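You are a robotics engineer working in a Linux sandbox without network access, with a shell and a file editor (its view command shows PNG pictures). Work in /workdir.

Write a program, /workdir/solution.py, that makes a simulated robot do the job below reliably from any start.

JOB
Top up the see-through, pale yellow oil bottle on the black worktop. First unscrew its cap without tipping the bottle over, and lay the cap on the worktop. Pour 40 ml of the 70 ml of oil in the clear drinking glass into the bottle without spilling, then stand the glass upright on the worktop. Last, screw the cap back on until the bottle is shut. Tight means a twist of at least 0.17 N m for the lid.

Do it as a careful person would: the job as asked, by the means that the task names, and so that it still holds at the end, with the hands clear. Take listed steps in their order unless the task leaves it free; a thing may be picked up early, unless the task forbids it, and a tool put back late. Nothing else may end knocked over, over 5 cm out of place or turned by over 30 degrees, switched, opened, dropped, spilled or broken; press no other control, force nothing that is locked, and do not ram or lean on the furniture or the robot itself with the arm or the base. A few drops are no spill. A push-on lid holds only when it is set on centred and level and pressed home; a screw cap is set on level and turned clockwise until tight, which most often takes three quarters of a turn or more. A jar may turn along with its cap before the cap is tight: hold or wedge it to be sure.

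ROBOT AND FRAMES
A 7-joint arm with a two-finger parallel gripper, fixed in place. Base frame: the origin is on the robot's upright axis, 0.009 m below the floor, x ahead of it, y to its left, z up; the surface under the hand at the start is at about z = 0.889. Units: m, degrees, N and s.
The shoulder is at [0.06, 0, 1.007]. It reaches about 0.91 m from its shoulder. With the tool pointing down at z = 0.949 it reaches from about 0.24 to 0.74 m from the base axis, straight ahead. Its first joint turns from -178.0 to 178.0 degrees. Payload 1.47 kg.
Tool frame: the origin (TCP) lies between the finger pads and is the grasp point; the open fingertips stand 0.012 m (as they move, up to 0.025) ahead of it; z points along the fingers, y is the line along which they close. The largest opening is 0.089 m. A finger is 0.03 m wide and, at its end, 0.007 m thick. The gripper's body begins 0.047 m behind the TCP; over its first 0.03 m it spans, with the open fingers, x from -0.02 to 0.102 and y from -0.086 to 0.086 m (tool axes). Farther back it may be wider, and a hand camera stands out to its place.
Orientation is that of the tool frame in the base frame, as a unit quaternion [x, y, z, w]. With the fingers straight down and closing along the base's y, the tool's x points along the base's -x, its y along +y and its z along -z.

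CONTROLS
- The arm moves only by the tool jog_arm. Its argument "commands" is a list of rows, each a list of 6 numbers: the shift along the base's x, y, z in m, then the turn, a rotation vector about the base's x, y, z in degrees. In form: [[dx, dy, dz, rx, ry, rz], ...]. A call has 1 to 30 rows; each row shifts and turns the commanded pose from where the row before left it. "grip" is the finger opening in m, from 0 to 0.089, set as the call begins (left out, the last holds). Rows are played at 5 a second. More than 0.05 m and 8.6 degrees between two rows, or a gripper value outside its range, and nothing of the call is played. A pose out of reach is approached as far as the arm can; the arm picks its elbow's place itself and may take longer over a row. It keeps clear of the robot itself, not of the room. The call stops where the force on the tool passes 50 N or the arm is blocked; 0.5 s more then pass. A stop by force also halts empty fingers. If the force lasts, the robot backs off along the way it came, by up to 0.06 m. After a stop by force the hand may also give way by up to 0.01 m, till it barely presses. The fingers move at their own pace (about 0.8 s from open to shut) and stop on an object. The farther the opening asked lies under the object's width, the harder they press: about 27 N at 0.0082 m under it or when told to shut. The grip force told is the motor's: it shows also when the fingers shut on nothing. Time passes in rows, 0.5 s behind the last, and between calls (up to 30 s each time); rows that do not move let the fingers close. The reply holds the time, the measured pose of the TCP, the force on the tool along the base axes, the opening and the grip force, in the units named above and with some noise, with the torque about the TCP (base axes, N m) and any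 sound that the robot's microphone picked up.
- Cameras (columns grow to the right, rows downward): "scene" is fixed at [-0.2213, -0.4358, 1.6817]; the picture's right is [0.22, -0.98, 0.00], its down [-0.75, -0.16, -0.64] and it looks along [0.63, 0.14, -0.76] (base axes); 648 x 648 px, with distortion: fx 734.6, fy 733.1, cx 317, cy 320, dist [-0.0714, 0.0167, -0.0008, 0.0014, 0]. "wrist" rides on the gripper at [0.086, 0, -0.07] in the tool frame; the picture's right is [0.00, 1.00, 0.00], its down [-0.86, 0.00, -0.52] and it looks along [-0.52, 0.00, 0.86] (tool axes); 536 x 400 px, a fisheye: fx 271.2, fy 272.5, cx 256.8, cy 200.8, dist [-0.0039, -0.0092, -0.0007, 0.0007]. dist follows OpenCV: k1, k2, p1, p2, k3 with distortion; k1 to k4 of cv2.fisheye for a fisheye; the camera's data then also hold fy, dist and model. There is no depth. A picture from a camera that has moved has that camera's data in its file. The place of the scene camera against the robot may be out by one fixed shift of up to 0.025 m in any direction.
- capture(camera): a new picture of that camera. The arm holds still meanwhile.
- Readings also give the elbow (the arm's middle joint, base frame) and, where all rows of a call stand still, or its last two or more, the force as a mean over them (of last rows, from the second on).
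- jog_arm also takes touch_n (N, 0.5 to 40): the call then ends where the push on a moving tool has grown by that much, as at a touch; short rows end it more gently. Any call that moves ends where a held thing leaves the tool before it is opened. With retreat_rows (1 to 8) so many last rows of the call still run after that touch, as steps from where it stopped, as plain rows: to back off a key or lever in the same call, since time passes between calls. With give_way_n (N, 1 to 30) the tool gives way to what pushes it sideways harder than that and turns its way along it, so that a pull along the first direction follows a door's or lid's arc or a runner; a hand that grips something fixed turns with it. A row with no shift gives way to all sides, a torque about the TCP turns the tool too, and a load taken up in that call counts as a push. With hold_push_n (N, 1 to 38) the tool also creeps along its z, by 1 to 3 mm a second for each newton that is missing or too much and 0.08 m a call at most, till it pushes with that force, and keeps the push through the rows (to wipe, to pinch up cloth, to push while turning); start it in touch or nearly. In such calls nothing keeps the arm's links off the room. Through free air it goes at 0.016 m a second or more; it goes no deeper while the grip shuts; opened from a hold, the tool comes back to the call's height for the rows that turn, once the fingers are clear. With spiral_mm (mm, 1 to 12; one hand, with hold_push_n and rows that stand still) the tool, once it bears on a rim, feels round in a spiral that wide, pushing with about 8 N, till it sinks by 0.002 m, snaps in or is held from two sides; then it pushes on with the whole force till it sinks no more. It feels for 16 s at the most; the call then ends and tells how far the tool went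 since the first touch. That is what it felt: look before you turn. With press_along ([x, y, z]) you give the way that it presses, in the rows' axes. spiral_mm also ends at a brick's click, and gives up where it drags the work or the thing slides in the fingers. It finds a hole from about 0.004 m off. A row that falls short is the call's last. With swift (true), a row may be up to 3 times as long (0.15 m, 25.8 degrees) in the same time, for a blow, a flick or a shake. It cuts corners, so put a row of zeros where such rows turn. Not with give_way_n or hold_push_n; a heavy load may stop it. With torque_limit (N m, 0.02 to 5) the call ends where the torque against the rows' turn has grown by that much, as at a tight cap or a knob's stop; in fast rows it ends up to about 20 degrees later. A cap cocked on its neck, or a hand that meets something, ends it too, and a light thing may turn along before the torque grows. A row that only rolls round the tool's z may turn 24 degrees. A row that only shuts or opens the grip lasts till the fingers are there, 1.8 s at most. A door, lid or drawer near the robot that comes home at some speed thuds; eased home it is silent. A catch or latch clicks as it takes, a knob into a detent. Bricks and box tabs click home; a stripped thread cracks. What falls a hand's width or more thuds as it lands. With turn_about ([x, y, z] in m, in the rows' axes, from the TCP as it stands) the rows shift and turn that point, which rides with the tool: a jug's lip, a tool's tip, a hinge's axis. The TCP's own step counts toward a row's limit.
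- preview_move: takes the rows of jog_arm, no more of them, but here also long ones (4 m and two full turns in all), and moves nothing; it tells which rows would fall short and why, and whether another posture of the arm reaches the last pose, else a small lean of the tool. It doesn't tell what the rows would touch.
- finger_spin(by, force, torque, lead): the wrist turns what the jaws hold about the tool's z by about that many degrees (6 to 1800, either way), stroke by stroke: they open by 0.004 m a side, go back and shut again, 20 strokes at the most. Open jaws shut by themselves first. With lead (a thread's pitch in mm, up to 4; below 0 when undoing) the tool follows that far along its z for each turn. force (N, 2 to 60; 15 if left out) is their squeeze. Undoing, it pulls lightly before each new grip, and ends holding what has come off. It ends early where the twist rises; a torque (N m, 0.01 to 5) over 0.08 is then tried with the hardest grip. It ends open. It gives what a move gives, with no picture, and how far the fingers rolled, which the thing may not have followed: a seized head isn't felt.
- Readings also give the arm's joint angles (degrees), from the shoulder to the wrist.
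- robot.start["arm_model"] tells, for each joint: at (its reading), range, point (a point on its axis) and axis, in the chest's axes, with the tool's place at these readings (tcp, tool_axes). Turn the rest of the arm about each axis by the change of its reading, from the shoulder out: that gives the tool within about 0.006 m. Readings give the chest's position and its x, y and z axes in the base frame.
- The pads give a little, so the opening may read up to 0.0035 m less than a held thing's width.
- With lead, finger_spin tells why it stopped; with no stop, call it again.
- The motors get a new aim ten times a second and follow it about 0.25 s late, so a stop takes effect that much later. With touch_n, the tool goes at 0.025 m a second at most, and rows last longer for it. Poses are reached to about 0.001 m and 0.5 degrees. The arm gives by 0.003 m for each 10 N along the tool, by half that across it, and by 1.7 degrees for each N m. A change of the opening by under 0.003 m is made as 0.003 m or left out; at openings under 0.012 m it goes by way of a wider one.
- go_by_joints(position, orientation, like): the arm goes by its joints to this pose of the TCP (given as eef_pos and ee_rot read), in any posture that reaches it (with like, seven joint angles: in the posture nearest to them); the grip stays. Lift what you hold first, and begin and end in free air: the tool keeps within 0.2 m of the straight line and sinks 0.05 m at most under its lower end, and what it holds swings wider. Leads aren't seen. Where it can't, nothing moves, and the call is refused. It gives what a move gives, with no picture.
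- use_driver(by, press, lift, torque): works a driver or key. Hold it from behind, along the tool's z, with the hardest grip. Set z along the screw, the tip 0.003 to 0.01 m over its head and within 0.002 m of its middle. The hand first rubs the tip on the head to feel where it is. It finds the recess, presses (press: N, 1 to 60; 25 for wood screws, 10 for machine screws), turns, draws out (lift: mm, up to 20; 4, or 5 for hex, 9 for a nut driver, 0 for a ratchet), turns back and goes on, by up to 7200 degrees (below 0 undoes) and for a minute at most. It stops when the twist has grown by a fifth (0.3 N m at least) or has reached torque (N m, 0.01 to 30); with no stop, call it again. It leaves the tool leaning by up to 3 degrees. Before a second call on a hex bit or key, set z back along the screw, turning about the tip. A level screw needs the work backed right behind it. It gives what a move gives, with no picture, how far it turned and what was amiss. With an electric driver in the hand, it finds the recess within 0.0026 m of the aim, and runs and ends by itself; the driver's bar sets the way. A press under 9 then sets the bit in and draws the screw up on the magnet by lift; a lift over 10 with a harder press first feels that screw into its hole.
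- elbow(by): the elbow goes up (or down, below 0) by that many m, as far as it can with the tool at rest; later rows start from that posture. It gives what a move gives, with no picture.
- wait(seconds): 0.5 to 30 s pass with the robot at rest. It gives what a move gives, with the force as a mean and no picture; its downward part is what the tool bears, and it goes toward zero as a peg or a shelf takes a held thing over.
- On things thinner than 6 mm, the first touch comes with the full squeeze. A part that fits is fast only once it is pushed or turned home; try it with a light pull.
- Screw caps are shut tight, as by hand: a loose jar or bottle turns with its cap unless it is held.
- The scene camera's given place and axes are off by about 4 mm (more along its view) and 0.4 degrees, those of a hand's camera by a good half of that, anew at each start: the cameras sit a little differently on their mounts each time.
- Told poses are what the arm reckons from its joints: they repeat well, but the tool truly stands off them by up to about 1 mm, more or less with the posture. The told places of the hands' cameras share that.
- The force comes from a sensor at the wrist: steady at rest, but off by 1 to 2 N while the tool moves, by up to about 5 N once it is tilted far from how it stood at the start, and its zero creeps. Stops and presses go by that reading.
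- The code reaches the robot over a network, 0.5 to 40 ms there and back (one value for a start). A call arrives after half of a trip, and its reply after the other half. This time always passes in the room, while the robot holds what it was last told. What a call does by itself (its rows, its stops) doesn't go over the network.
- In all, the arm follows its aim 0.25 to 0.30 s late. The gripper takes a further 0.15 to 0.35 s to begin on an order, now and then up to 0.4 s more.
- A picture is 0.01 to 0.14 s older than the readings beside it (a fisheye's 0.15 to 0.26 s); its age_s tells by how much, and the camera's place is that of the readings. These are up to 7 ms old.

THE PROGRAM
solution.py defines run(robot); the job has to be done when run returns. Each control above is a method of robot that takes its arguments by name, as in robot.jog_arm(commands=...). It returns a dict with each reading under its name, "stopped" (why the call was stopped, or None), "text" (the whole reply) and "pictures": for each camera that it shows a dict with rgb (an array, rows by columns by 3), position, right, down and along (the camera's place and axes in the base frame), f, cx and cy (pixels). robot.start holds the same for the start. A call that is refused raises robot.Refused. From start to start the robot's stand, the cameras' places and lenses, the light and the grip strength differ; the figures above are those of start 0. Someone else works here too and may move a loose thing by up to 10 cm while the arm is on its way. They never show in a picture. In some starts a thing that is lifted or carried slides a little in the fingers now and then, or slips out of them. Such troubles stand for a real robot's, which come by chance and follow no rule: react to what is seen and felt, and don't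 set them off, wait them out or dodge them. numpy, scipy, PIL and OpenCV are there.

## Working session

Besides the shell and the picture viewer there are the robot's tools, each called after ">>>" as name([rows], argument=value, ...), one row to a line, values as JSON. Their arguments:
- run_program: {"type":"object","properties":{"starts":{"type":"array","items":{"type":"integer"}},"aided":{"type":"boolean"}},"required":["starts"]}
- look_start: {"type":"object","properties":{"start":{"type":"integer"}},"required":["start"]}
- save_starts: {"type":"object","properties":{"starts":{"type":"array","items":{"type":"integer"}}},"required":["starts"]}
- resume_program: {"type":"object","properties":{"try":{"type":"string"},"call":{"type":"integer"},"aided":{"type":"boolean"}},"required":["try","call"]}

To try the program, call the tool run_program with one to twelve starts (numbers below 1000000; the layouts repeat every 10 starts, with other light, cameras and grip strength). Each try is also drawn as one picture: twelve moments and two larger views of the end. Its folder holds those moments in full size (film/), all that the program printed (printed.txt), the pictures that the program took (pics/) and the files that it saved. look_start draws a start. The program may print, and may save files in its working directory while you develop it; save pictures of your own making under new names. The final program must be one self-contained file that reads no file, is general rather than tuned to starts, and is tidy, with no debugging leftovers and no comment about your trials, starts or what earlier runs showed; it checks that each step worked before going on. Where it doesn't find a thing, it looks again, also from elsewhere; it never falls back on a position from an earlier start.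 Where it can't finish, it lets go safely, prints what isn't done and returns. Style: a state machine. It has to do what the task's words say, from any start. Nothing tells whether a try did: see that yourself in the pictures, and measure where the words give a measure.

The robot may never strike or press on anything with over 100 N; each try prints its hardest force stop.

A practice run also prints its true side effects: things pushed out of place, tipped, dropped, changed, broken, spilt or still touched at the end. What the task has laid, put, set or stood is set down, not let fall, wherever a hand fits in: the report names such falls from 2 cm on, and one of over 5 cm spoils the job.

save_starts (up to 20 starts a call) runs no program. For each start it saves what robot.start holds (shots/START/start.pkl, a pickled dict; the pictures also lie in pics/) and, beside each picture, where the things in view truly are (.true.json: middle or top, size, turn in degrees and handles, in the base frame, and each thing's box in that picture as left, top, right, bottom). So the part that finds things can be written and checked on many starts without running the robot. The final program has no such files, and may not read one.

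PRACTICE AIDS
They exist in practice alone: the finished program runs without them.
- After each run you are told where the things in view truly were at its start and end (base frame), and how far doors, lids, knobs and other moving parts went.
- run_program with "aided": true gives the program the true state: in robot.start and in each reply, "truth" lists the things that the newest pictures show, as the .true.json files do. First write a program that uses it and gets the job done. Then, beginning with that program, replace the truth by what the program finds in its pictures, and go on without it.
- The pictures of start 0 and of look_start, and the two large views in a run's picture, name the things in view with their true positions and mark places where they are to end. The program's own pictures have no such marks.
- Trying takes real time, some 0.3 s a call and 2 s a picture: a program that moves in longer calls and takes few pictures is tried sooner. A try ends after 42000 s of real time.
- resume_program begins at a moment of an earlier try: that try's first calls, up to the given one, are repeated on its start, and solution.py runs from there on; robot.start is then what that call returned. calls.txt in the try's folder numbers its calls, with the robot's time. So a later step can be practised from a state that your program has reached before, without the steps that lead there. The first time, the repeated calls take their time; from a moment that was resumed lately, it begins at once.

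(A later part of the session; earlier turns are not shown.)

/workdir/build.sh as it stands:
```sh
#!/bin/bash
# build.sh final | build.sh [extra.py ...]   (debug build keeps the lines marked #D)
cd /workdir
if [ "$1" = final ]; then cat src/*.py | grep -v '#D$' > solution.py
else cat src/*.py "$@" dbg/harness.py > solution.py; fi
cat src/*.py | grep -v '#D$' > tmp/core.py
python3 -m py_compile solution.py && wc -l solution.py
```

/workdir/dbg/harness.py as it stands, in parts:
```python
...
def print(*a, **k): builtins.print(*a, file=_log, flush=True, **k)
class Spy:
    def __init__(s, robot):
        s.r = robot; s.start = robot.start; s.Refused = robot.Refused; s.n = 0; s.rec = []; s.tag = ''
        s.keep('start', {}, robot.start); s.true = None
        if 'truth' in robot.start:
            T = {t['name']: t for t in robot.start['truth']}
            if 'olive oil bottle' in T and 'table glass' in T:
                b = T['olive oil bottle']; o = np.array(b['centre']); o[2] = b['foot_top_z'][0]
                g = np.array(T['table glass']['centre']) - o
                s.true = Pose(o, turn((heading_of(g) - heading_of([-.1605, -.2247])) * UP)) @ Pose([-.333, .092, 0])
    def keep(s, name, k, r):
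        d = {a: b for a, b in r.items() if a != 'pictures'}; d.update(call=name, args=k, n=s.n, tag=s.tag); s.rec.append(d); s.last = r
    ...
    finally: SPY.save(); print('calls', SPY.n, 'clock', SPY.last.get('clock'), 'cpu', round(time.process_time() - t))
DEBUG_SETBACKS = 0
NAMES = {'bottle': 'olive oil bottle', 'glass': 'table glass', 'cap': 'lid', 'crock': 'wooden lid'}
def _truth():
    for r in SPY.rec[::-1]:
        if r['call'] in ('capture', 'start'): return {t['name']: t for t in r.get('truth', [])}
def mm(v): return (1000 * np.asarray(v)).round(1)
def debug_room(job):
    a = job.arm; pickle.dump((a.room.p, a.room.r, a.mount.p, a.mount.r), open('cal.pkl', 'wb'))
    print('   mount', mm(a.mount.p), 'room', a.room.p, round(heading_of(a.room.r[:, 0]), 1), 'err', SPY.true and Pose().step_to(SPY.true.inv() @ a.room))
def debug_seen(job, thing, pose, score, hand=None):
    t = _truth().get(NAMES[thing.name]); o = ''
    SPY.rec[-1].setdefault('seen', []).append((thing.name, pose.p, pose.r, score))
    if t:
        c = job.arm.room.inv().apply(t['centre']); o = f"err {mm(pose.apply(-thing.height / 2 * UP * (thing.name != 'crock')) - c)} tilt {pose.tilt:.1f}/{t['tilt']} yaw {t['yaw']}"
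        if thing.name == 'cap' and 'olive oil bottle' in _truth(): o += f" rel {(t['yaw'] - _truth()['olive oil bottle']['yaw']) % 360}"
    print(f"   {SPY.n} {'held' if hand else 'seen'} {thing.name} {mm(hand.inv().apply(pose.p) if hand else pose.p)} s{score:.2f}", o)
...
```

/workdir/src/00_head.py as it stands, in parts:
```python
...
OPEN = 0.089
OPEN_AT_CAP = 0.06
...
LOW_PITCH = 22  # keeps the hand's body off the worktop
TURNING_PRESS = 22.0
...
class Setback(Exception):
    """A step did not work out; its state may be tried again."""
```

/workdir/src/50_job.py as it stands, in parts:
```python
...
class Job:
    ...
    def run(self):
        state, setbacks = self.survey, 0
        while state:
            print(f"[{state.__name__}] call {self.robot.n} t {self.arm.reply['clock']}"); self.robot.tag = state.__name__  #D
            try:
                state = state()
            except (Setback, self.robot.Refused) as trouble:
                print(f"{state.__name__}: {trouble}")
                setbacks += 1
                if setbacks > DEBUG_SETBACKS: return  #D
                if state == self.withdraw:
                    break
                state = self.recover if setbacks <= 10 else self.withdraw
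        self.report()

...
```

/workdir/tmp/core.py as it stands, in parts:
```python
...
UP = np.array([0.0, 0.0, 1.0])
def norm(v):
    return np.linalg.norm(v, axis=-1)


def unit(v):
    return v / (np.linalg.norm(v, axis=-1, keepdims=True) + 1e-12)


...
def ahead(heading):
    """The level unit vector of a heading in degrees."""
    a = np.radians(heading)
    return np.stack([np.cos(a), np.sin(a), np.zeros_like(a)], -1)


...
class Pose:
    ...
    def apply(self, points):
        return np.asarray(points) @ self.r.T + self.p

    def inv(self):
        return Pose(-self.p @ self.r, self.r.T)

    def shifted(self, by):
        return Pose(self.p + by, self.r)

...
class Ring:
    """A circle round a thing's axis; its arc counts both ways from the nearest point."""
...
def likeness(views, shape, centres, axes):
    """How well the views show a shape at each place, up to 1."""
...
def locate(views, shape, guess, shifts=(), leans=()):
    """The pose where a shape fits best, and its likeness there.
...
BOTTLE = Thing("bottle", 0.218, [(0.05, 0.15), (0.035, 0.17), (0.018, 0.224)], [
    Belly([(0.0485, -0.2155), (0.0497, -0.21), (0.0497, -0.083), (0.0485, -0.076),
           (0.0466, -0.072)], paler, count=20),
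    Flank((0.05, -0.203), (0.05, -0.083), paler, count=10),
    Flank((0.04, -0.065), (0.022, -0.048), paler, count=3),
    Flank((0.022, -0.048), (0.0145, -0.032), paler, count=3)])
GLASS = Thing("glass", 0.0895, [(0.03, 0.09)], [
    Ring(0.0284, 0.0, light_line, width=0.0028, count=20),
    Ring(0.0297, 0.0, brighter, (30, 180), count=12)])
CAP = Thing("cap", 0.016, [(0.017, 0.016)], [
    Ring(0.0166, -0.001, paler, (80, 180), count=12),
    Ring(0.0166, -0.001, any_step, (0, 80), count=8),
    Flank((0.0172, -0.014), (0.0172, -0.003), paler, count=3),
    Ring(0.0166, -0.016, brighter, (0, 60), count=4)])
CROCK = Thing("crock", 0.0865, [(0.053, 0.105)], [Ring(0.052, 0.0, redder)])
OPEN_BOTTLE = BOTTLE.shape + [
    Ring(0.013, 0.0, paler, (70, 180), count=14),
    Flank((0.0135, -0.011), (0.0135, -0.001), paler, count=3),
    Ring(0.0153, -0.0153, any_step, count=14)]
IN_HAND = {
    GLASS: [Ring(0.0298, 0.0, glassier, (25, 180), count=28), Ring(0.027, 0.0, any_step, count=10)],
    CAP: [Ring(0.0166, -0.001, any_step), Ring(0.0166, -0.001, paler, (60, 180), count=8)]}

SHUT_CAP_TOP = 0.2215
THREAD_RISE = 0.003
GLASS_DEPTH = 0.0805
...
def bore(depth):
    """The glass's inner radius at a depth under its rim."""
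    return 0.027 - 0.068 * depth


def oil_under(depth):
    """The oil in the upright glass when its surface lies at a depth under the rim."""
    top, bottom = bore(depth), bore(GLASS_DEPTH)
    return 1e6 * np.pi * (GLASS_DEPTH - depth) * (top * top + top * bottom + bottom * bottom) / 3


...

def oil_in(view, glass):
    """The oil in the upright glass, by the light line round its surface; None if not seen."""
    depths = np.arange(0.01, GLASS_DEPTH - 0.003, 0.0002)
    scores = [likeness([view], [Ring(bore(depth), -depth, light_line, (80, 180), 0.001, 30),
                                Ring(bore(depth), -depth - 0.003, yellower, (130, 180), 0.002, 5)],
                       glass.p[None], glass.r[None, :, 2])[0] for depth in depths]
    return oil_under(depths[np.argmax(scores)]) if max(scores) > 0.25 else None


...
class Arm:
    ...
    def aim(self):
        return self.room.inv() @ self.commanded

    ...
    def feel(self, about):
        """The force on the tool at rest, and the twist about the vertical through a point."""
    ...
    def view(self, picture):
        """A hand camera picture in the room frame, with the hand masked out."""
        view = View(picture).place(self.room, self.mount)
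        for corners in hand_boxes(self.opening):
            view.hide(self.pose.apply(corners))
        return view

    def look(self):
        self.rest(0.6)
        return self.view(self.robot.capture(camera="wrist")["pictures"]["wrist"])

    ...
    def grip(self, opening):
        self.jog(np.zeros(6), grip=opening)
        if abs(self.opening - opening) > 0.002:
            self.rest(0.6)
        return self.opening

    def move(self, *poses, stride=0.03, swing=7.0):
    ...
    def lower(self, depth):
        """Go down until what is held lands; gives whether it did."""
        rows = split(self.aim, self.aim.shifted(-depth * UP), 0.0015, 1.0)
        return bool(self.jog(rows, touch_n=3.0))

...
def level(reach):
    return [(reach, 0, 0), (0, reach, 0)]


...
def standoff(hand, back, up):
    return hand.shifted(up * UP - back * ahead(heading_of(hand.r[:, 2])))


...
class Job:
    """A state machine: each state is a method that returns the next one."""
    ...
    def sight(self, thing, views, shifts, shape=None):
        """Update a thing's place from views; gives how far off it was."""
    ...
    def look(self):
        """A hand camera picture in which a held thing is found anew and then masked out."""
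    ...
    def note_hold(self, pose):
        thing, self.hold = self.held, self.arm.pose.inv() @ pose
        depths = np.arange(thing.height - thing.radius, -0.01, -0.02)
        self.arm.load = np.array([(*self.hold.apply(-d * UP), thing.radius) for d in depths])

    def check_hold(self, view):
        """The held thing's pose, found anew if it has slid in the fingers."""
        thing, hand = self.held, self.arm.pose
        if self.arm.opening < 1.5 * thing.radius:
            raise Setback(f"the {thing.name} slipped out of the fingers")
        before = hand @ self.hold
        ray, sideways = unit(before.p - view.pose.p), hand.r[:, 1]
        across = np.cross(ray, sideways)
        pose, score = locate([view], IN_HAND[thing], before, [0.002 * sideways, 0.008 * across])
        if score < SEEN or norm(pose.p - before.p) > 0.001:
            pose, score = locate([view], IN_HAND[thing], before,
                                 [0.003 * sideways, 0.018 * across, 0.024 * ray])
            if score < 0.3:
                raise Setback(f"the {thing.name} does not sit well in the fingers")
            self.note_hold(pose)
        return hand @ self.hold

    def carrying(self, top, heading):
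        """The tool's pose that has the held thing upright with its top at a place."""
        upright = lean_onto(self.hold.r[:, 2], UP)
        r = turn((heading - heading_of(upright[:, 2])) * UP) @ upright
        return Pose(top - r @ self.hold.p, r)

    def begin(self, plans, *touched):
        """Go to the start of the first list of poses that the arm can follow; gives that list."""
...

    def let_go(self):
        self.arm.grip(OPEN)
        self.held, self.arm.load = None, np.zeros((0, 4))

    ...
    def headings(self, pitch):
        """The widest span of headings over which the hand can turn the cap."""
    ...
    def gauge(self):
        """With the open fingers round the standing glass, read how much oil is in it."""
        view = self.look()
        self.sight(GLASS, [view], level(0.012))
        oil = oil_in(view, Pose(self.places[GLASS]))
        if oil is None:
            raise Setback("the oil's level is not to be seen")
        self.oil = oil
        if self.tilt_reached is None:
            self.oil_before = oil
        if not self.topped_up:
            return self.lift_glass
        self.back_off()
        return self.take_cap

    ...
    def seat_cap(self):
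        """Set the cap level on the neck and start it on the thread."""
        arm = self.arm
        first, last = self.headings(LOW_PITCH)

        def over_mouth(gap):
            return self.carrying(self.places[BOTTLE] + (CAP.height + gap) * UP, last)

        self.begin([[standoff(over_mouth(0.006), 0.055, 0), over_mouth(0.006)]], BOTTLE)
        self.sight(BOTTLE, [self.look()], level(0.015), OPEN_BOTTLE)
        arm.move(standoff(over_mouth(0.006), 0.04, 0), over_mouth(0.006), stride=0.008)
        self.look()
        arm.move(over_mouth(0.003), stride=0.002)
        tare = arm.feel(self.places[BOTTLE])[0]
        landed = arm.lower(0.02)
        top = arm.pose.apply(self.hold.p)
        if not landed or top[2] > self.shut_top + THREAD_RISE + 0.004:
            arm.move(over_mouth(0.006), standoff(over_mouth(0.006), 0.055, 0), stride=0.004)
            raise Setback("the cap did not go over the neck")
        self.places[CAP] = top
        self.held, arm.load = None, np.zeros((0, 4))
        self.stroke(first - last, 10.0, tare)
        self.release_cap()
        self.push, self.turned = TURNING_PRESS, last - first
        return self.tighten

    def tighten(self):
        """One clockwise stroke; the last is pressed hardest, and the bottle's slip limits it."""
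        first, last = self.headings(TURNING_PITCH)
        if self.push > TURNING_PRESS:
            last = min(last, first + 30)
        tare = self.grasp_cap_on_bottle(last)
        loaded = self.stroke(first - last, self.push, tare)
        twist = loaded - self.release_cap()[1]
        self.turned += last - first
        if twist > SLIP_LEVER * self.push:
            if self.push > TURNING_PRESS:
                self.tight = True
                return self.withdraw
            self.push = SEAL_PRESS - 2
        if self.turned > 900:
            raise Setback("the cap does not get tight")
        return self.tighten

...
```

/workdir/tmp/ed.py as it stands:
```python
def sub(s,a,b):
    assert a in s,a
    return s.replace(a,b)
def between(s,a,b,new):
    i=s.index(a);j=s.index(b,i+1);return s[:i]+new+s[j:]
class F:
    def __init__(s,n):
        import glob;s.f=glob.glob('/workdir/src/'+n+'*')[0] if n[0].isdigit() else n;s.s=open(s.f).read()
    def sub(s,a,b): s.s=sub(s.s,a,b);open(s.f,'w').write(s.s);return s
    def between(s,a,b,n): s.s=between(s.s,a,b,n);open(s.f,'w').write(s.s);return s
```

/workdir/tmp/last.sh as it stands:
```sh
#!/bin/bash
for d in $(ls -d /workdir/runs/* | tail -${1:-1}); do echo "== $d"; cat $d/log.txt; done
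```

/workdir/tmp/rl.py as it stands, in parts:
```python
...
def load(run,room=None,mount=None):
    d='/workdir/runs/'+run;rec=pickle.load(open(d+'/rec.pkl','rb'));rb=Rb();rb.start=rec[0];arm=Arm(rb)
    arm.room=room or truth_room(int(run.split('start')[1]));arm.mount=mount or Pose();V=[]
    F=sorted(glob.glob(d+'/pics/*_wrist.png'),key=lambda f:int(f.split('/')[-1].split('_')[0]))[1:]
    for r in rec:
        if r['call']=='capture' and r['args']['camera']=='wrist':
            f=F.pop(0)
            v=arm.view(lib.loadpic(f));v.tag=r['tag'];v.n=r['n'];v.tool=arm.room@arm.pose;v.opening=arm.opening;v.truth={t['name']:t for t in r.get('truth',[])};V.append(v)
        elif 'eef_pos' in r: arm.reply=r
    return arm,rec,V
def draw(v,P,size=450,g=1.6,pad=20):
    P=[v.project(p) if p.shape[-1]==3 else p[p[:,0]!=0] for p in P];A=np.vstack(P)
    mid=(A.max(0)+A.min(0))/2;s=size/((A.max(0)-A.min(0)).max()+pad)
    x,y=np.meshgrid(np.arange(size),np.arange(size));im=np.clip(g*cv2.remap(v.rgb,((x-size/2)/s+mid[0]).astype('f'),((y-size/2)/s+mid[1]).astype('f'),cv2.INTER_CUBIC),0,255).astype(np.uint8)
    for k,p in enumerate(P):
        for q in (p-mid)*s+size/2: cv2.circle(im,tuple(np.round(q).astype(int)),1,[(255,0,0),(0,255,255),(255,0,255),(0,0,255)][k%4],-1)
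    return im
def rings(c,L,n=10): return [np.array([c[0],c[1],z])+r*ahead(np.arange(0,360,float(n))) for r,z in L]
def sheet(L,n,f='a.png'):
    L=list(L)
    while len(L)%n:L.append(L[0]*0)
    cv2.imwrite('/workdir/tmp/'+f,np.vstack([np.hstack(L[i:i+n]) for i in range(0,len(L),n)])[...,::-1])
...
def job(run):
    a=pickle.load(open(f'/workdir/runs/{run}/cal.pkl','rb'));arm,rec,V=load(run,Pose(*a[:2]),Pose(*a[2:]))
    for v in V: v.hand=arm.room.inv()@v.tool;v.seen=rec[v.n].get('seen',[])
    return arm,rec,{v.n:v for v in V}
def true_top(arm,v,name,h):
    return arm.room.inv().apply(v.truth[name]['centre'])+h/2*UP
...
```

View /workdir/tmp/a.png

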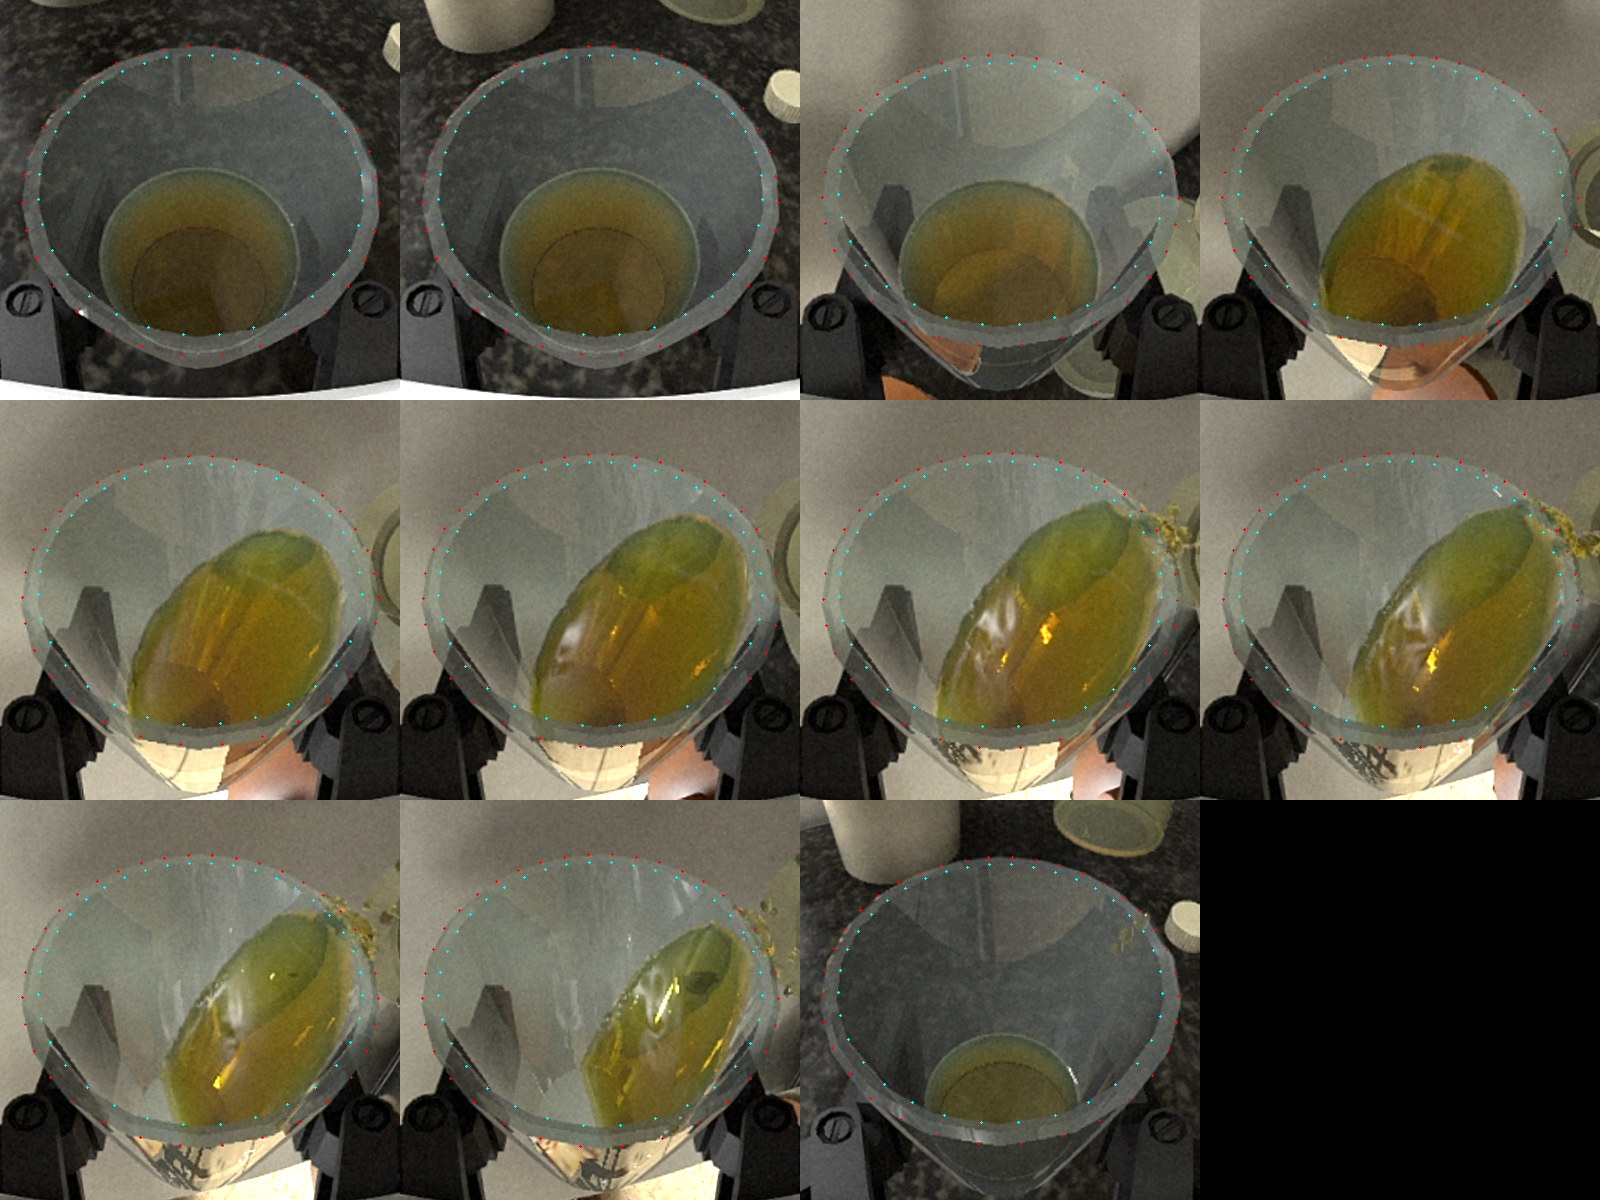

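```bash
cd /workdir && cat > tmp/p1.py <<'E'
from ed import *
F('35').between('IN_HAND = {','    CAP: [Ring','''IN_HAND = {
    GLASS: [Ring(0.0298, 0.0, glassier, (25, 180), count=20),
            Ring(0.0298, 0.0, any_step, (0, 40), count=6),
            Ring(0.027, 0.0, any_step, (60, 180), count=8),
            Ring(0.027, 0.0, any_step, (0, 60), count=8)],
''')
f=F('35');f.s=f.s[:f.s.index('def oil_in')]+'''def oil_in(view, top):
    """The oil in the upright glass, by the light line round its surface; None if not seen."""
    depths = np.arange(0.01, GLASS_DEPTH - 0.003, 0.0002)
    sideways = unit(np.cross(top - view.pose.p, UP))
    tops = top + np.linspace(-0.002, 0.002, 13)[:, None] * sideways
    scores = [likeness([view], [Ring(bore(depth), -depth, light_line, (80, 180), 0.001, 30),
                                Ring(bore(depth), -depth - 0.003, yellower, (130, 180), 0.002, 5)],
                       tops, np.tile(UP, (len(tops), 1))).max() for depth in depths]
    print('   oil score', round(max(scores), 2))  #D
    return oil_under(depths[np.argmax(scores)]) if max(scores) > 0.25 else None


''';open(f.f,'w').write(f.s)
F('50').sub('oil_in(view, Pose(self.places[GLASS]))','oil_in(view, self.places[GLASS])').between('        before = hand @ self.hold\n','    def carrying','''        before = hand @ self.hold
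        ray, sideways = unit(before.p - view.pose.p), hand.r[:, 1]
        across, pivot = np.cross(ray, sideways), np.cross(sideways, before.r[:, 2])
        _, unmoved = locate([view], IN_HAND[thing], before, [0.0002 * sideways, 0.0002 * across])
        pose, score = locate([view], IN_HAND[thing], before,
                             [0.002 * sideways, 0.012 * across, 0.014 * ray], [0.2 * pivot])
        print(f'   unmoved {unmoved:.2f}', end=''); debug_seen(self, thing, pose, score, hand)  #D
        if score < 0.3:
            raise Setback(f"the {thing.name} does not sit well in the fingers")
        if score > unmoved + 0.04:
            print('   SLID')  #D
            self.note_hold(pose)
        return hand @ self.hold

''').between('        self.places[CAP] = top\n        self.held, arm.load','    def tighten','''        self.places[CAP] = top
        self.let_go(OPEN_AT_CAP)
        self.push, self.turned = TURNING_PRESS, 0.0
        return self.tighten

''').sub('''    def let_go(self):
        self.arm.grip(OPEN)''','''    def let_go(self, opening=OPEN):
        self.arm.grip(opening)''').sub('"""Set the cap level on the neck and start it on the thread."""','"""Lower the cap over the neck, and let it settle level there."""').sub(
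'''            print(f"[{state.__name__}] call {self.robot.n} t {self.arm.reply['clock']}"); self.robot.tag = state.__name__  #D''','''            state = debug_enter(self, state)  #D''')
F('/workdir/dbg/harness.py').sub("DEBUG_SETBACKS = 0\n",'''DEBUG_SETBACKS = globals().get('DEBUG_SETBACKS', 0)
RESUME = globals().get('RESUME'); STOP_AT = globals().get('STOP_AT'); STATES = {}
THINGS = {t.name: t for t in (BOTTLE, GLASS, CAP, CROCK)}
def _plain(x):
    if isinstance(x, Pose): return ('Pose', x.p, x.r)
    if isinstance(x, Thing): return ('Thing', x.name)
    if isinstance(x, dict): return {_plain(k): _plain(v) for k, v in x.items() if not (isinstance(k, str) and k in ('robot', 'arm', 'pictures'))}
    return x.copy() if isinstance(x, np.ndarray) else x
def _rich(x):
    if isinstance(x, tuple) and x and isinstance(x[0], str): return Pose(x[1], x[2]) if x[0] == 'Pose' else THINGS[x[1]]
    if isinstance(x, dict): return {_rich(k): _rich(v) for k, v in x.items()}
    return x
def debug_enter(job, state):
    global RESUME
    if RESUME:
        import base64; n, name, j, a = pickle.loads(base64.b64decode(RESUME)); RESUME = None
        job.__dict__.update(_rich(j)); job.arm.__dict__.update(_rich(a)); state = getattr(job, name); SPY.n = n; SPY.rec[0] = dict(job.arm.reply, **SPY.rec[0], arm_model=job.arm.model); SPY.rec[0]['n'] = n; debug_room(job)
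    print(f"[{state.__name__}] call {SPY.n} t {job.arm.reply['clock']} wall {time.time() - WALL:.0f}"); SPY.tag = state.__name__
    STATES[SPY.n] = (SPY.n, state.__name__, _plain(job.__dict__), _plain(job.arm.__dict__)); pickle.dump(STATES, open('states.pkl', 'wb'))
    if state.__name__ == STOP_AT: raise SystemError('debug stop')
    return state
WALL = time.time()
''').sub("        s.keep('start', {}, robot.start); s.true = None\n        if 'truth' in robot.start:","""        s.keep('start', {}, robot.start); s.true = None
        if RESUME:
            import base64; a = pickle.loads(base64.b64decode(RESUME))[3]; s.start = dict(a['reply'], arm_model=a['model']); s.rec[0].pop('arm_model', 0)
        elif 'truth' in robot.start:""")
F('/workdir/tmp/rl.py').sub("v.seen=rec[v.n].get('seen',[])","v.seen=rec[v.n-rec[0]['n']].get('seen',[])").sub("[1:]\n    for r in rec:","\n    F=F[len(F)-sum(r['call']=='capture' and r['args']['camera']=='wrist' for r in rec):]\n    for r in rec:")
E
cd tmp && python3 p1.py && cat > resume.py <<'E'
# resume.py RUN CALL [state] -> writes tmp/resume_state.py (pass to build.sh)
import sys,pickle,base64
S=pickle.load(open(f'/workdir/runs/{sys.argv[1]}/states.pkl','rb'));s=list(S[int(sys.argv[2])])
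if len(sys.argv)>3:s[1]=sys.argv[3]
open('/workdir/tmp/resume_state.py','w').write(f"\nRESUME={base64.b64encode(pickle.dumps(s))!r}\n");print(s[:2])
E
cd .. && ./build.sh && cat > tmp/t3.py <<'E'
from rl import *
import base64
arm,rec,V=job('015_start2')
print(oil_in(V[223],V[223].seen[0][1]),oil_in(V[267],V[267].seen[0][1]))
P=lambda p:('Pose',p.p,p.r)
pl={}
for r in rec:
    for s in r.get('seen',[]): 
        if s[3]>.5: pl[('Thing',s[0])]=s[1]
print(pl)
j=dict(surveyed=True,places=pl,oil_before=70.5,oil=70.5,tilt_reached=71.5,shut_top=.2215)
a=dict(reply=arm.reply,model=arm.model,chest=P(arm.chest),room=P(arm.room),mount=P(arm.mount),commanded=P(arm.room@arm.pose))
pickle.dump({267:(267,'gauge',j,a)},open('/workdir/runs/015_start2/states.pkl','wb'))
print([ (r['n'],r['seen']) for r in rec if 'seen' in r][1:3])
E
cd tmp && python3 t3.py && python3 resume.py 015_start2 267 && cd .. && ./build.sh tmp/resume_state.py; tail -3 runs/015_start2/calls.txt
```

```text
1363 solution.py
70.54578595055311 27.883701269700733
{('Thing', 'bottle'): array([ 0.3235, -0.0944,  0.218 ]), ('Thing', 'glass'): array([ 0.1616, -0.3236,  0.0895]), ('Thing', 'crock'): array([ 0.1434, -0.0815,  0.0865]), ('Thing', 'cap'): array([ 0.321 , -0.2267,  0.016 ])}
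[(24, [('cap', array([ 0.3224, -0.097 ,  0.2224]), array([[1., 0., 0.],
       [0., 1., 0.],
       [0., 0., 1.]]), 0.6523291269938151)]), (27, [('cap', array([ 0.323 , -0.0964,  0.2212]), array([[1., 0., 0.],
       [0., 1., 0.],
       [0., 0., 1.]]), 0.6706049177381728)])]
[267, 'gauge']
1365 solution.py
265 382.8 s jog_arm
266 383.9 s wait
267 383.9 s capture
```

>>> resume_program(try="015_start2", call=267, aided=true)

```text
start 2: the program ran to its end; ended at 425 s after 30 calls; force stops 0; side effects: oil cruet/cap is still touched; picture: runs/016_start2/film.png
truly, at the start (base frame, m): olive oil bottle middle [0.287, 0.586, 0.988], turned 46.0 degrees; table glass middle [0.339, 0.315, 0.924], turned 46.0 degrees; end worktop top [0.381, 0.362, 0.879], turned -44.0 degrees; souvenir magnet middle [-0.109, 0.462, 1.276], turned -44.0 degrees; lid middle [0.287, 0.586, 1.093], turned 46.0 degrees; calendar magnet middle [-0.114, 0.467, 1.182], turned -44.0 degrees; wooden lid middle [0.148, 0.469, 0.968], turned 46.0 degrees; salt crock middle [0.148, 0.469, 0.917], turned 46.0 degrees; round magnet middle [-0.187, 0.534, 1.183], turned -44.0 degrees
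truly, at the end (base frame, m): olive oil bottle middle [0.285, 0.588, 0.988], turned 52.0 degrees; table glass middle [0.338, 0.312, 0.924], turned 50.0 degrees; end worktop top [0.381, 0.362, 0.879], turned -44.0 degrees; lid middle [0.316, 0.544, 1.11], turned 51.0 degrees; wooden lid middle [0.148, 0.469, 0.968], turned 46.0 degrees; salt crock middle [0.148, 0.469, 0.917], turned 46.0 degrees; kitchen top drawer middle [0.322, 0.43, 0.768], slid to 0.0 (shut 0.0, open 0.405); calendar magnet middle [-0.114, 0.467, 1.182], turned -44.0 degrees
truly, parts that move: kitchen top drawer slides from 0 (shut) to 405 (open) mm: 0 at the start, 0 to 0 on the way, 0 at the end; kitchen upper drawer slides from 0 (shut) to 405 (open) mm: 0 at the start, 0 to 0 on the way, 0 at the end; kitchen lower drawer slides from 0 (shut) to 405 (open) mm: 0 at the start, 0 to 0 on the way, 0 at the end
```

```bash
cd /workdir; tmp/last.sh 1
```

```text
== /workdir/runs/016_start2
   mount [-0.9  2.6  1.5] room [-0.0073  0.4207  0.8789] 46.0 err None
[gauge] call 267 t 383.9 wall 2103
   269 seen glass [ 161.8 -324.5   89.5] s0.58 err [ 0.  -0.6 -0.4] tilt 0.0/0 yaw 50.0
   oil score 0.64
   oil 29.5155103102576 poured 40.984489689742404 tilt 71.5
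[take_cap] call 270 t 387.5 wall 2109
   275 seen cap [ 321.  -226.5   16. ] s0.86 err [-0.8 -0.3 -0.1] tilt 0.0/0 yaw 48.0 rel 356.0
   278 seen cap [ 321.2 -226.5   16. ] s0.85 err [-0.7 -0.3 -0.1] tilt 0.0/0 yaw 48.0 rel 356.0
   283 seen cap [ 321. -226.   16.] s0.77 err [ 0.6  0.2 -0.1] tilt 0.0/0 yaw 48.0 rel 356.0
   unmoved 0.71   286 held cap [ 2.9 -0.3  1.9] s0.78 err [-1.6 -4.5  9.2] tilt 0.3/0 yaw 48.0 rel 356.0
   SLID
[seat_cap] call 286 t 407.5 wall 2146
   unmoved 0.47   289 held cap [-3.9  0.7  8. ] s0.60 err [ 0.6 -1.1  0.5] tilt 2.2/2 yaw 50.0 rel 358.0
   SLID
   289 seen bottle [323.7 -93.1 218. ] s0.47 err [ 0.2  1.  -0.1] tilt 0.0/0 yaw 52.0
   unmoved 0.68   292 held cap [-0.4  0.8  3.3] s0.69 err [ 0.1 -3.3  6.5] tilt 1.0/0 yaw 50.0 rel 358.0
   295 over 0 p [322.4 -98.7 243.2] F [-0. -0.  0.] Mz -0.02 op 0.0332 J [  47.   14.    5.   96.   70.   68. -103.]
   296 landed [ 0.324  -0.0934  0.2354] p [322.3 -98.9 242.1] F [-0.2 -0.3  0.4] Mz -0.02 op 0.0332 J [  47.   14.    5.   96.   70.   68. -103.]
seat_cap: the cap did not go over the neck
calls 297 clock 425.3 cpu 2
```

```bash
cd /workdir && cat > tmp/t1.py <<'E'
from rl import *
L=[]
for run,ns in (('015_start2',(192,203,210)),('016_start2',(283,286,289,292))):
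  arm,rec,V=job(run)
  for n in ns:
    v=V[n];c=true_top(arm,v,'lid',.016)
    L.append(draw(v,rings(c,[(.0166,c[2]-.001)],30),400,1.0,50))
v=V[289];c=true_top(arm,v,'olive oil bottle',.218);L.append(draw(v,rings(c,[(.013,.218),(.0153,.2027)],30),400,1.3,40))
sheet(L,4)
for r in rec[-4:]:print(r['n'],r['call'],r.get('text'))
E
cd tmp && python3 t1.py; ls ../runs/016_start2/pics
```

```text
294 wait clock: 419.2
eef_pos: [0.2876, 0.584, 1.1221]
ee_rot: [0.382, 0.746, 0.249, -0.485]
ft_force: [-0.5, -0.2, -0.1]
mean force: [-0.3, -0.06, -0.17]
moment: [0.0, -0.04, -0.06]
opening: 0.0332
grip_force: 28.1
joint angles: [46.9, 13.5, 4.6, 96.2, 70.2, 68.1, -102.6]
elbow: [0.139, 0.09, 1.28]
chest position: [-0.0001, -0.0, 1.0071]
chest axes: [[1.0, 0.0, 0.0], [0.0, 1.0, 0.0], [0.0, 0.0, 1.0]]
295 wait clock: 420.2
eef_pos: [0.2876, 0.584, 1.1221]
ee_rot: [0.382, 0.746, 0.249, -0.485]
ft_force: [-0.3, 0.0, -0.1]
mean force: [-0.31, -0.1, -0.15]
moment: [-0.01, -0.02, -0.02]
opening: 0.0332
grip_force: 28.0
joint angles: [46.9, 13.5, 4.6, 96.2, 70.2, 68.1, -102.6]
elbow: [0.139, 0.09, 1.28]
chest position: [-0.0001, -0.0, 1.0071]
chest axes: [[1.0, 0.0, 0.0], [0.0, 1.0, 0.0], [0.0, 0.0, 1.0]]
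296 jog_arm clock: 421.6
eef_pos: [0.2877, 0.5838, 1.121]
ee_rot: [0.382, 0.746, 0.249, -0.485]
ft_force: [-0.2, -0.4, 0.2]
moment: [0.03, 0.0, -0.02]
opening: 0.0332
grip_force: 28.1
joint angles: [46.9, 13.6, 4.7, 96.3, 70.2, 68.0, -102.7]
elbow: [0.139, 0.09, 1.28]
joints allow a turn about the tool's z of: [270.0, -70.0]
chest position: [-0.0001, -0.0, 1.0071]
chest axes: [[1.0, 0.0, 0.0], [0.0, 1.0, 0.0], [0.0, 0.0, 1.0]]
stopped in row 4: the force on the tool changed by as much as was asked; the commanded pose now lies on the row's line, as far along as the tool got
297 jog_arm clock: 425.3
eef_pos: [0.3192, 0.5393, 1.1255]
ee_rot: [0.38, 0.75, 0.244, -0.484]
ft_force: [-0.5, 0.2, -0.7]
moment: [0.05, 0.02, -0.04]
opening: 0.0332
grip_force: 27.8
joint angles: [42.2, 11.6, 2.4, 97.5, 68.4, 74.8, -104.3]
elbow: [0.14, 0.0761, 1.284]
joints allow a turn about the tool's z of: [280.0, -70.0]
chest position: [-0.0001, -0.0, 1.0071]
chest axes: [[1.0, 0.0, 0.0], [0.0, 1.0, 0.0], [0.0, 0.0, 1.0]]
306_wrist.json
306_wrist.png
308_wrist.json
308_wrist.png
315_wrist.json
315_wrist.png
318_wrist.json
318_wrist.png
323_wrist.json
323_wrist.png
326_wrist.json
326_wrist.png
330_wrist.json
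330_wrist.png
333_wrist.json
333_wrist.png
```

View /workdir/tmp/a.png

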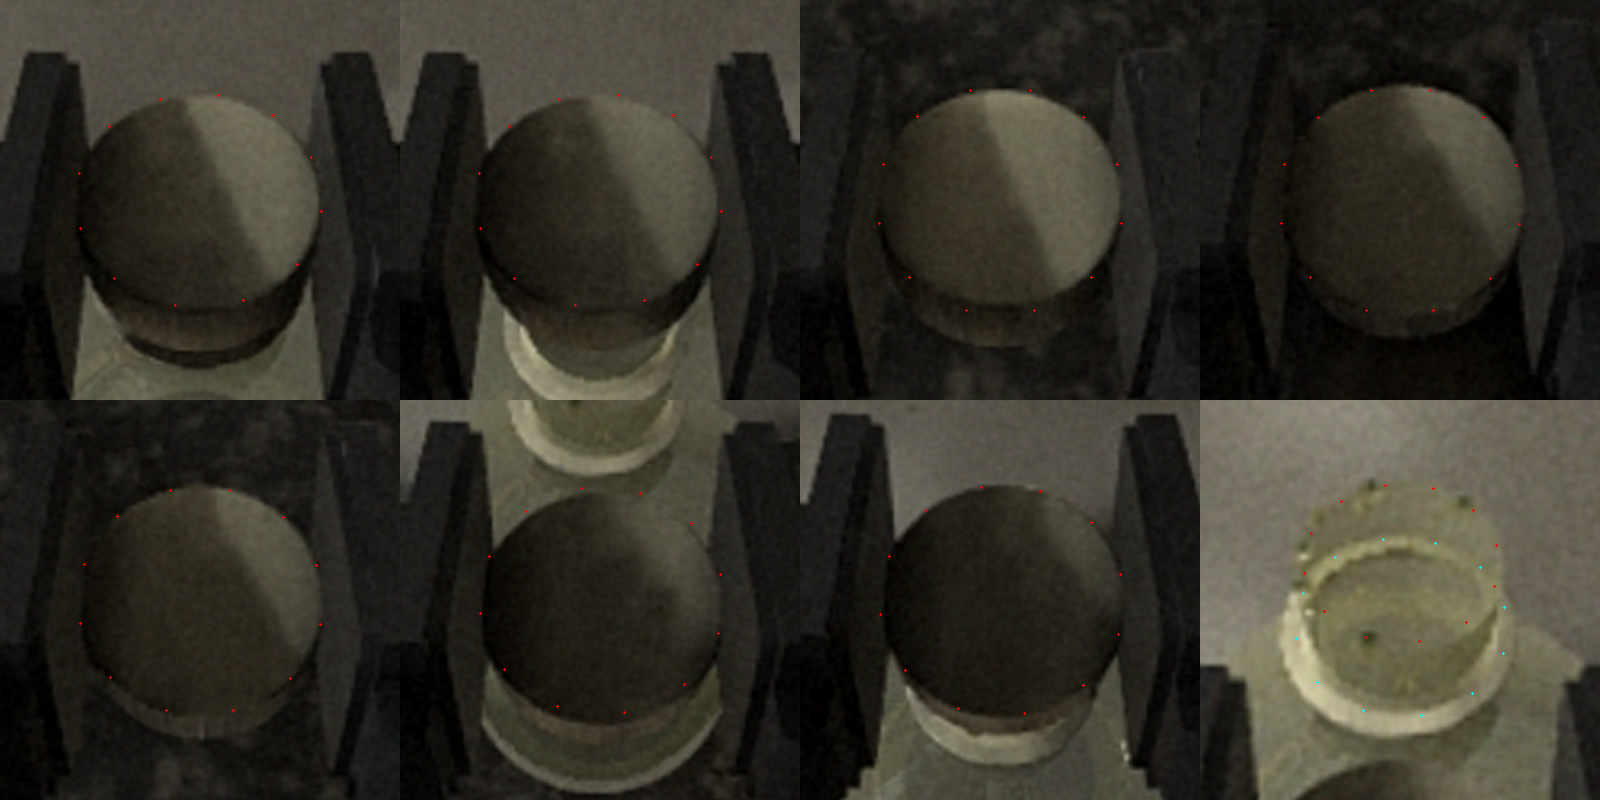

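```bash
cd /workdir && cat > tmp/t4.py <<'E'
from rl import *
D=[]
for run,ns in (('014_start1',None),('015_start2',None),('016_start2',None)):
  arm,rec,V=job(run)
  for n,v in V.items():
    if .03<v.opening<.036 and 'lid' in v.truth: D.append((run,n,v,true_top(arm,v,'lid',.016),[s for s in v.seen if s[0]=='cap'][0]))
shapes=[[Ring(0.0166, -0.001, any_step,(70,180),count=14),Ring(0.0166, -0.001, any_step,(0,70),count=5),Ring(0.017, -0.016, any_step,(0,60),count=7), Ring(0.0166, -0.001, yellower, (60, 180), count=6)],
 [Ring(0.0166, -0.001, any_step,(70,180),count=14),Ring(0.0166, -0.001, any_step,(0,70),count=5),Ring(0.017, -0.016, any_step,(0,60),count=7)]]
for sh in shapes:
  for run,n,v,c,s in D:
    b=Pose(c,s[2]) if v.truth['lid']['tilt']>4 else Pose(c)
    ray,side=unit(b.p-v.pose.p),v.hand.r[:,1];ac=np.cross(ray,side)
    p0,s0=locate([v],sh,b,level(.003))
    p,sc=locate([v],sh,b,[.002*side,.012*ac,.014*ray])
    p2,sc2=locate([v],sh,b,[.002*side,.008*ac,.01*ray],[.2*np.cross(side,b.r[:,2])])
    h=lambda p:(1000*v.hand.inv().apply(p)).round(1)
    print(run,n,'true',h(c),'level',h(p0.p),f'{s0:.2f} free',h(p.p),f'{sc:.2f} lean',h(p2.p),f"{sc2:.2f} tilt {p2.tilt:.1f}/{v.truth['lid']['tilt']}")
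  print()
E
cd tmp && python3 t4.py
```

```text
014_start1 210 true [ 2.6 -0.3  9.6] level [2.6 0.4 9.8] 0.60 free [5.6 0.7 6.2] 0.63 lean [6.4 0.6 2.1] 0.66 tilt 13.1/0
014_start1 221 true [ 2.9 -0.6 10.2] level [ 2.9  1.  10.2] 0.62 free [ 1.9  0.5 11.1] 0.62 lean [ 2.   0.5 10.8] 0.63 tilt 1.3/0
014_start1 224 true [ 3.1 -0.6  9.4] level [3.3 1.1 9.8] 0.69 free [4.8 1.1 8.4] 0.70 lean [5.  1.1 8.4] 0.70 tilt 7.2/7
015_start2 192 true [ 0.8  0.4 11. ] level [ 0.7  0.5 10.8] 0.63 free [ 0.3  0.5 11.1] 0.64 lean [5.2 0.3 2. ] 0.69 tilt 12.0/0
015_start2 203 true [ 0.8  0.7 11.1] level [ 0.6  0.2 10.4] 0.60 free [-0.8  0.3 12.5] 0.62 lean [-0.8  0.1 11.3] 0.63 tilt 4.6/0
015_start2 210 true [-0.2  0.2 10.3] level [ 0.2  0.4 11.1] 0.70 free [1.8 0.5 9.6] 0.73 lean [1.8 0.4 9.7] 0.73 tilt 7.4/7
016_start2 283 true [-4.4 -0.2  9.8] level [-4.5 -0.3  9.6] 0.67 free [-2.2  0.5  8.7] 0.71 lean [0.5 0.5 3.3] 0.76 tilt 10.6/0
016_start2 286 true [-3.9  0.1  9.7] level [-3.8  0.7  9.9] 0.66 free [-2.1  0.3  8.4] 0.68 lean [-0.   0.6  3.7] 0.72 tilt 10.9/0
016_start2 289 true [-3.9 -0.2  9.4] level [-4.3 -0.4  8.3] 0.50 free [-11.7  -0.1  16.9] 0.52 lean [-8.3 -0.1 10.8] 0.59 tilt 11.7/2
016_start2 292 true [-5.   0.1  9. ] level [-5.   0.3  8.9] 0.69 free [-4.   1.1  8. ] 0.70 lean [-3.9  1.   8. ] 0.71 tilt 0.9/0

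014_start1 210 true [ 2.6 -0.3  9.6] level [2.6 0.3 9.8] 0.64 free [5.5 0.4 6.3] 0.66 lean [6.5 0.5 1.9] 0.70 tilt 13.0/0
014_start1 221 true [ 2.9 -0.6 10.2] level [ 2.8  0.8 10.2] 0.65 free [ 1.8  0.5 11.1] 0.66 lean [ 1.8  0.5 10.9] 0.66 tilt 1.0/0
014_start1 224 true [ 3.1 -0.6  9.4] level [3.2 1.1 9.6] 0.73 free [4.2 1.  8.9] 0.73 lean [4.3 0.9 8.8] 0.73 tilt 7.6/7
015_start2 192 true [ 0.8  0.4 11. ] level [ 0.7  0.5 10.7] 0.68 free [-0.1  0.5 11.4] 0.68 lean [5.  0.4 2.1] 0.74 tilt 11.8/0
015_start2 203 true [ 0.8  0.7 11.1] level [ 0.6  0.1 10.4] 0.62 free [-0.8  0.2 12.5] 0.64 lean [-1.   0.1 11.5] 0.65 tilt 4.1/0
015_start2 210 true [-0.2  0.2 10.3] level [ 0.1  0.3 10.9] 0.77 free [ 1.   0.4 10.2] 0.77 lean [ 1.   0.4 10.2] 0.77 tilt 8.0/7
016_start2 283 true [-4.4 -0.2  9.8] level [-4.3  0.4 10.1] 0.77 free [-3.3  0.4  8.9] 0.78 lean [-0.8  0.4  4.1] 0.84 tilt 10.5/0
016_start2 286 true [-3.9  0.1  9.7] level [-3.9  0.1  9.8] 0.73 free [-3.2  0.1  9.2] 0.73 lean [-0.6  0.4  4.1] 0.77 tilt 10.7/0
016_start2 289 true [-3.9 -0.2  9.4] level [-4.3 -0.7  8.3] 0.57 free [-5.1 -0.4  8.9] 0.58 lean [-8.2 -0.1 10.7] 0.68 tilt 11.9/2
016_start2 292 true [-5.   0.1  9. ] level [-5.   0.3  8.9] 0.73 free [-5.6  0.2  9.4] 0.73 lean [-8.4  0.2 11.1] 0.73 tilt 9.9/0
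```

```bash
cd /workdir && cat > tmp/p1.py <<'E'
from ed import *
F('35').between('    CAP: [Ring(0.0166, -0.001, any_step), ','\nSHUT_CAP_TOP','''    CAP: [Ring(0.0166, -0.001, any_step, (70, 180), count=14),
          Ring(0.0166, -0.001, any_step, (0, 70), count=5),
          Ring(0.017, -0.016, any_step, (0, 60), count=7)]}
''')
F('50').between('        _, unmoved = locate','    def carrying','''        shape, wide = IN_HAND[thing], [0.002 * sideways, 0.012 * across, 0.012 * ray]
        if thing is GLASS:
            pose, score = locate([view], shape, before, wide, [0.2 * pivot])
        else:
            pose, score = locate([view], shape, before, wide[:2])
            if norm(pose.p - before.p) > 0.002:
                pose, score = locate([view], shape, before, wide)
        debug_seen(self, thing, pose, score, hand)  #D
        if score < 0.3:
            raise Setback(f"the {thing.name} does not sit well in the fingers")
        if norm(pose.p - before.p) > 0.001:
            print('   SLID')  #D
            self.note_hold(pose)
        return hand @ self.hold

''')
E
cd tmp && python3 p1.py && cd .. && cat > dbg/x2.py <<'E'

def seat_cap(self):
    arm = self.arm
    first, last = self.headings(LOW_PITCH)
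    def over_mouth(gap, off=0):
        return self.carrying(self.places[BOTTLE] + off + (CAP.height + gap) * UP, last)
    self.begin([[standoff(over_mouth(0.006), 0.055, 0), over_mouth(0.006)]], BOTTLE)
    self.sight(BOTTLE, [self.look()], level(0.015), OPEN_BOTTLE)
    self.places[BOTTLE] = np.array([.3236, -.0939, .218])
    arm.move(standoff(over_mouth(0.006), 0.04, 0), over_mouth(0.006), stride=0.008)
    self.look()
    print('heading', last)
    for d in ((1, 0), (0, 1)):
      for k in (0, 1, 2, 3, 4, -1, -2, -3, -4):
        off = k * .0007 * (d[0] * ahead(last) + d[1] * ahead(last + 90))
        arm.move(over_mouth(0.003, off), stride=0.003)
        f0 = arm.feel(self.places[BOTTLE])[0]
        landed = arm.lower(0.016); top = arm.pose.apply(self.hold.p)
        f = arm.feel(self.places[BOTTLE])[0] - f0
        print(d, k, landed, mm(top), f.round(1))
        arm.move(arm.aim.shifted((over_mouth(.003).p[2] - arm.aim.p[2]) * UP), stride=0.003)
      self.look(); print(arm.room.inv().apply(_truth()['olive oil bottle']['centre']))
Job.seat_cap = seat_cap
E
./build.sh tmp/resume_state.py dbg/x2.py
```

```text
1394 solution.py
```

>>> resume_program(try="015_start2", call=267, aided=true)

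```text
start 2: the program ran to its end; ended at 586 s after 155 calls; force stops 0; side effects: oil cruet/cap is still touched; picture: runs/017_start2/film.png
truly, at the start (base frame, m): olive oil bottle middle [0.287, 0.586, 0.988], turned 46.0 degrees; table glass middle [0.339, 0.315, 0.924], turned 46.0 degrees; end worktop top [0.381, 0.362, 0.879], turned -44.0 degrees; souvenir magnet middle [-0.109, 0.462, 1.276], turned -44.0 degrees; lid middle [0.287, 0.586, 1.093], turned 46.0 degrees; calendar magnet middle [-0.114, 0.467, 1.182], turned -44.0 degrees; wooden lid middle [0.148, 0.469, 0.968], turned 46.0 degrees; salt crock middle [0.148, 0.469, 0.917], turned 46.0 degrees; round magnet middle [-0.187, 0.534, 1.183], turned -44.0 degrees
truly, at the end (base frame, m): olive oil bottle middle [0.288, 0.591, 1.001], turned 51.0 degrees; table glass middle [0.338, 0.312, 0.924], turned 50.0 degrees; end worktop top [0.381, 0.362, 0.879], turned -44.0 degrees; lid middle [0.288, 0.59, 1.108], turned 52.0 degrees; wooden lid middle [0.148, 0.469, 0.968], turned 46.0 degrees; salt crock middle [0.148, 0.469, 0.917], turned 46.0 degrees; kitchen top drawer middle [0.322, 0.43, 0.768], slid to 0.0 (shut 0.0, open 0.405); calendar magnet middle [-0.114, 0.467, 1.182], turned -44.0 degrees; souvenir magnet middle [-0.109, 0.462, 1.276], turned -44.0 degrees
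truly, parts that move: kitchen top drawer slides from 0 (shut) to 405 (open) mm: 0 at the start, 0 to 0 on the way, 0 at the end; kitchen upper drawer slides from 0 (shut) to 405 (open) mm: 0 at the start, 0 to 0 on the way, 0 at the end; kitchen lower drawer slides from 0 (shut) to 405 (open) mm: 0 at the start, 0 to 0 on the way, 0 at the end
```

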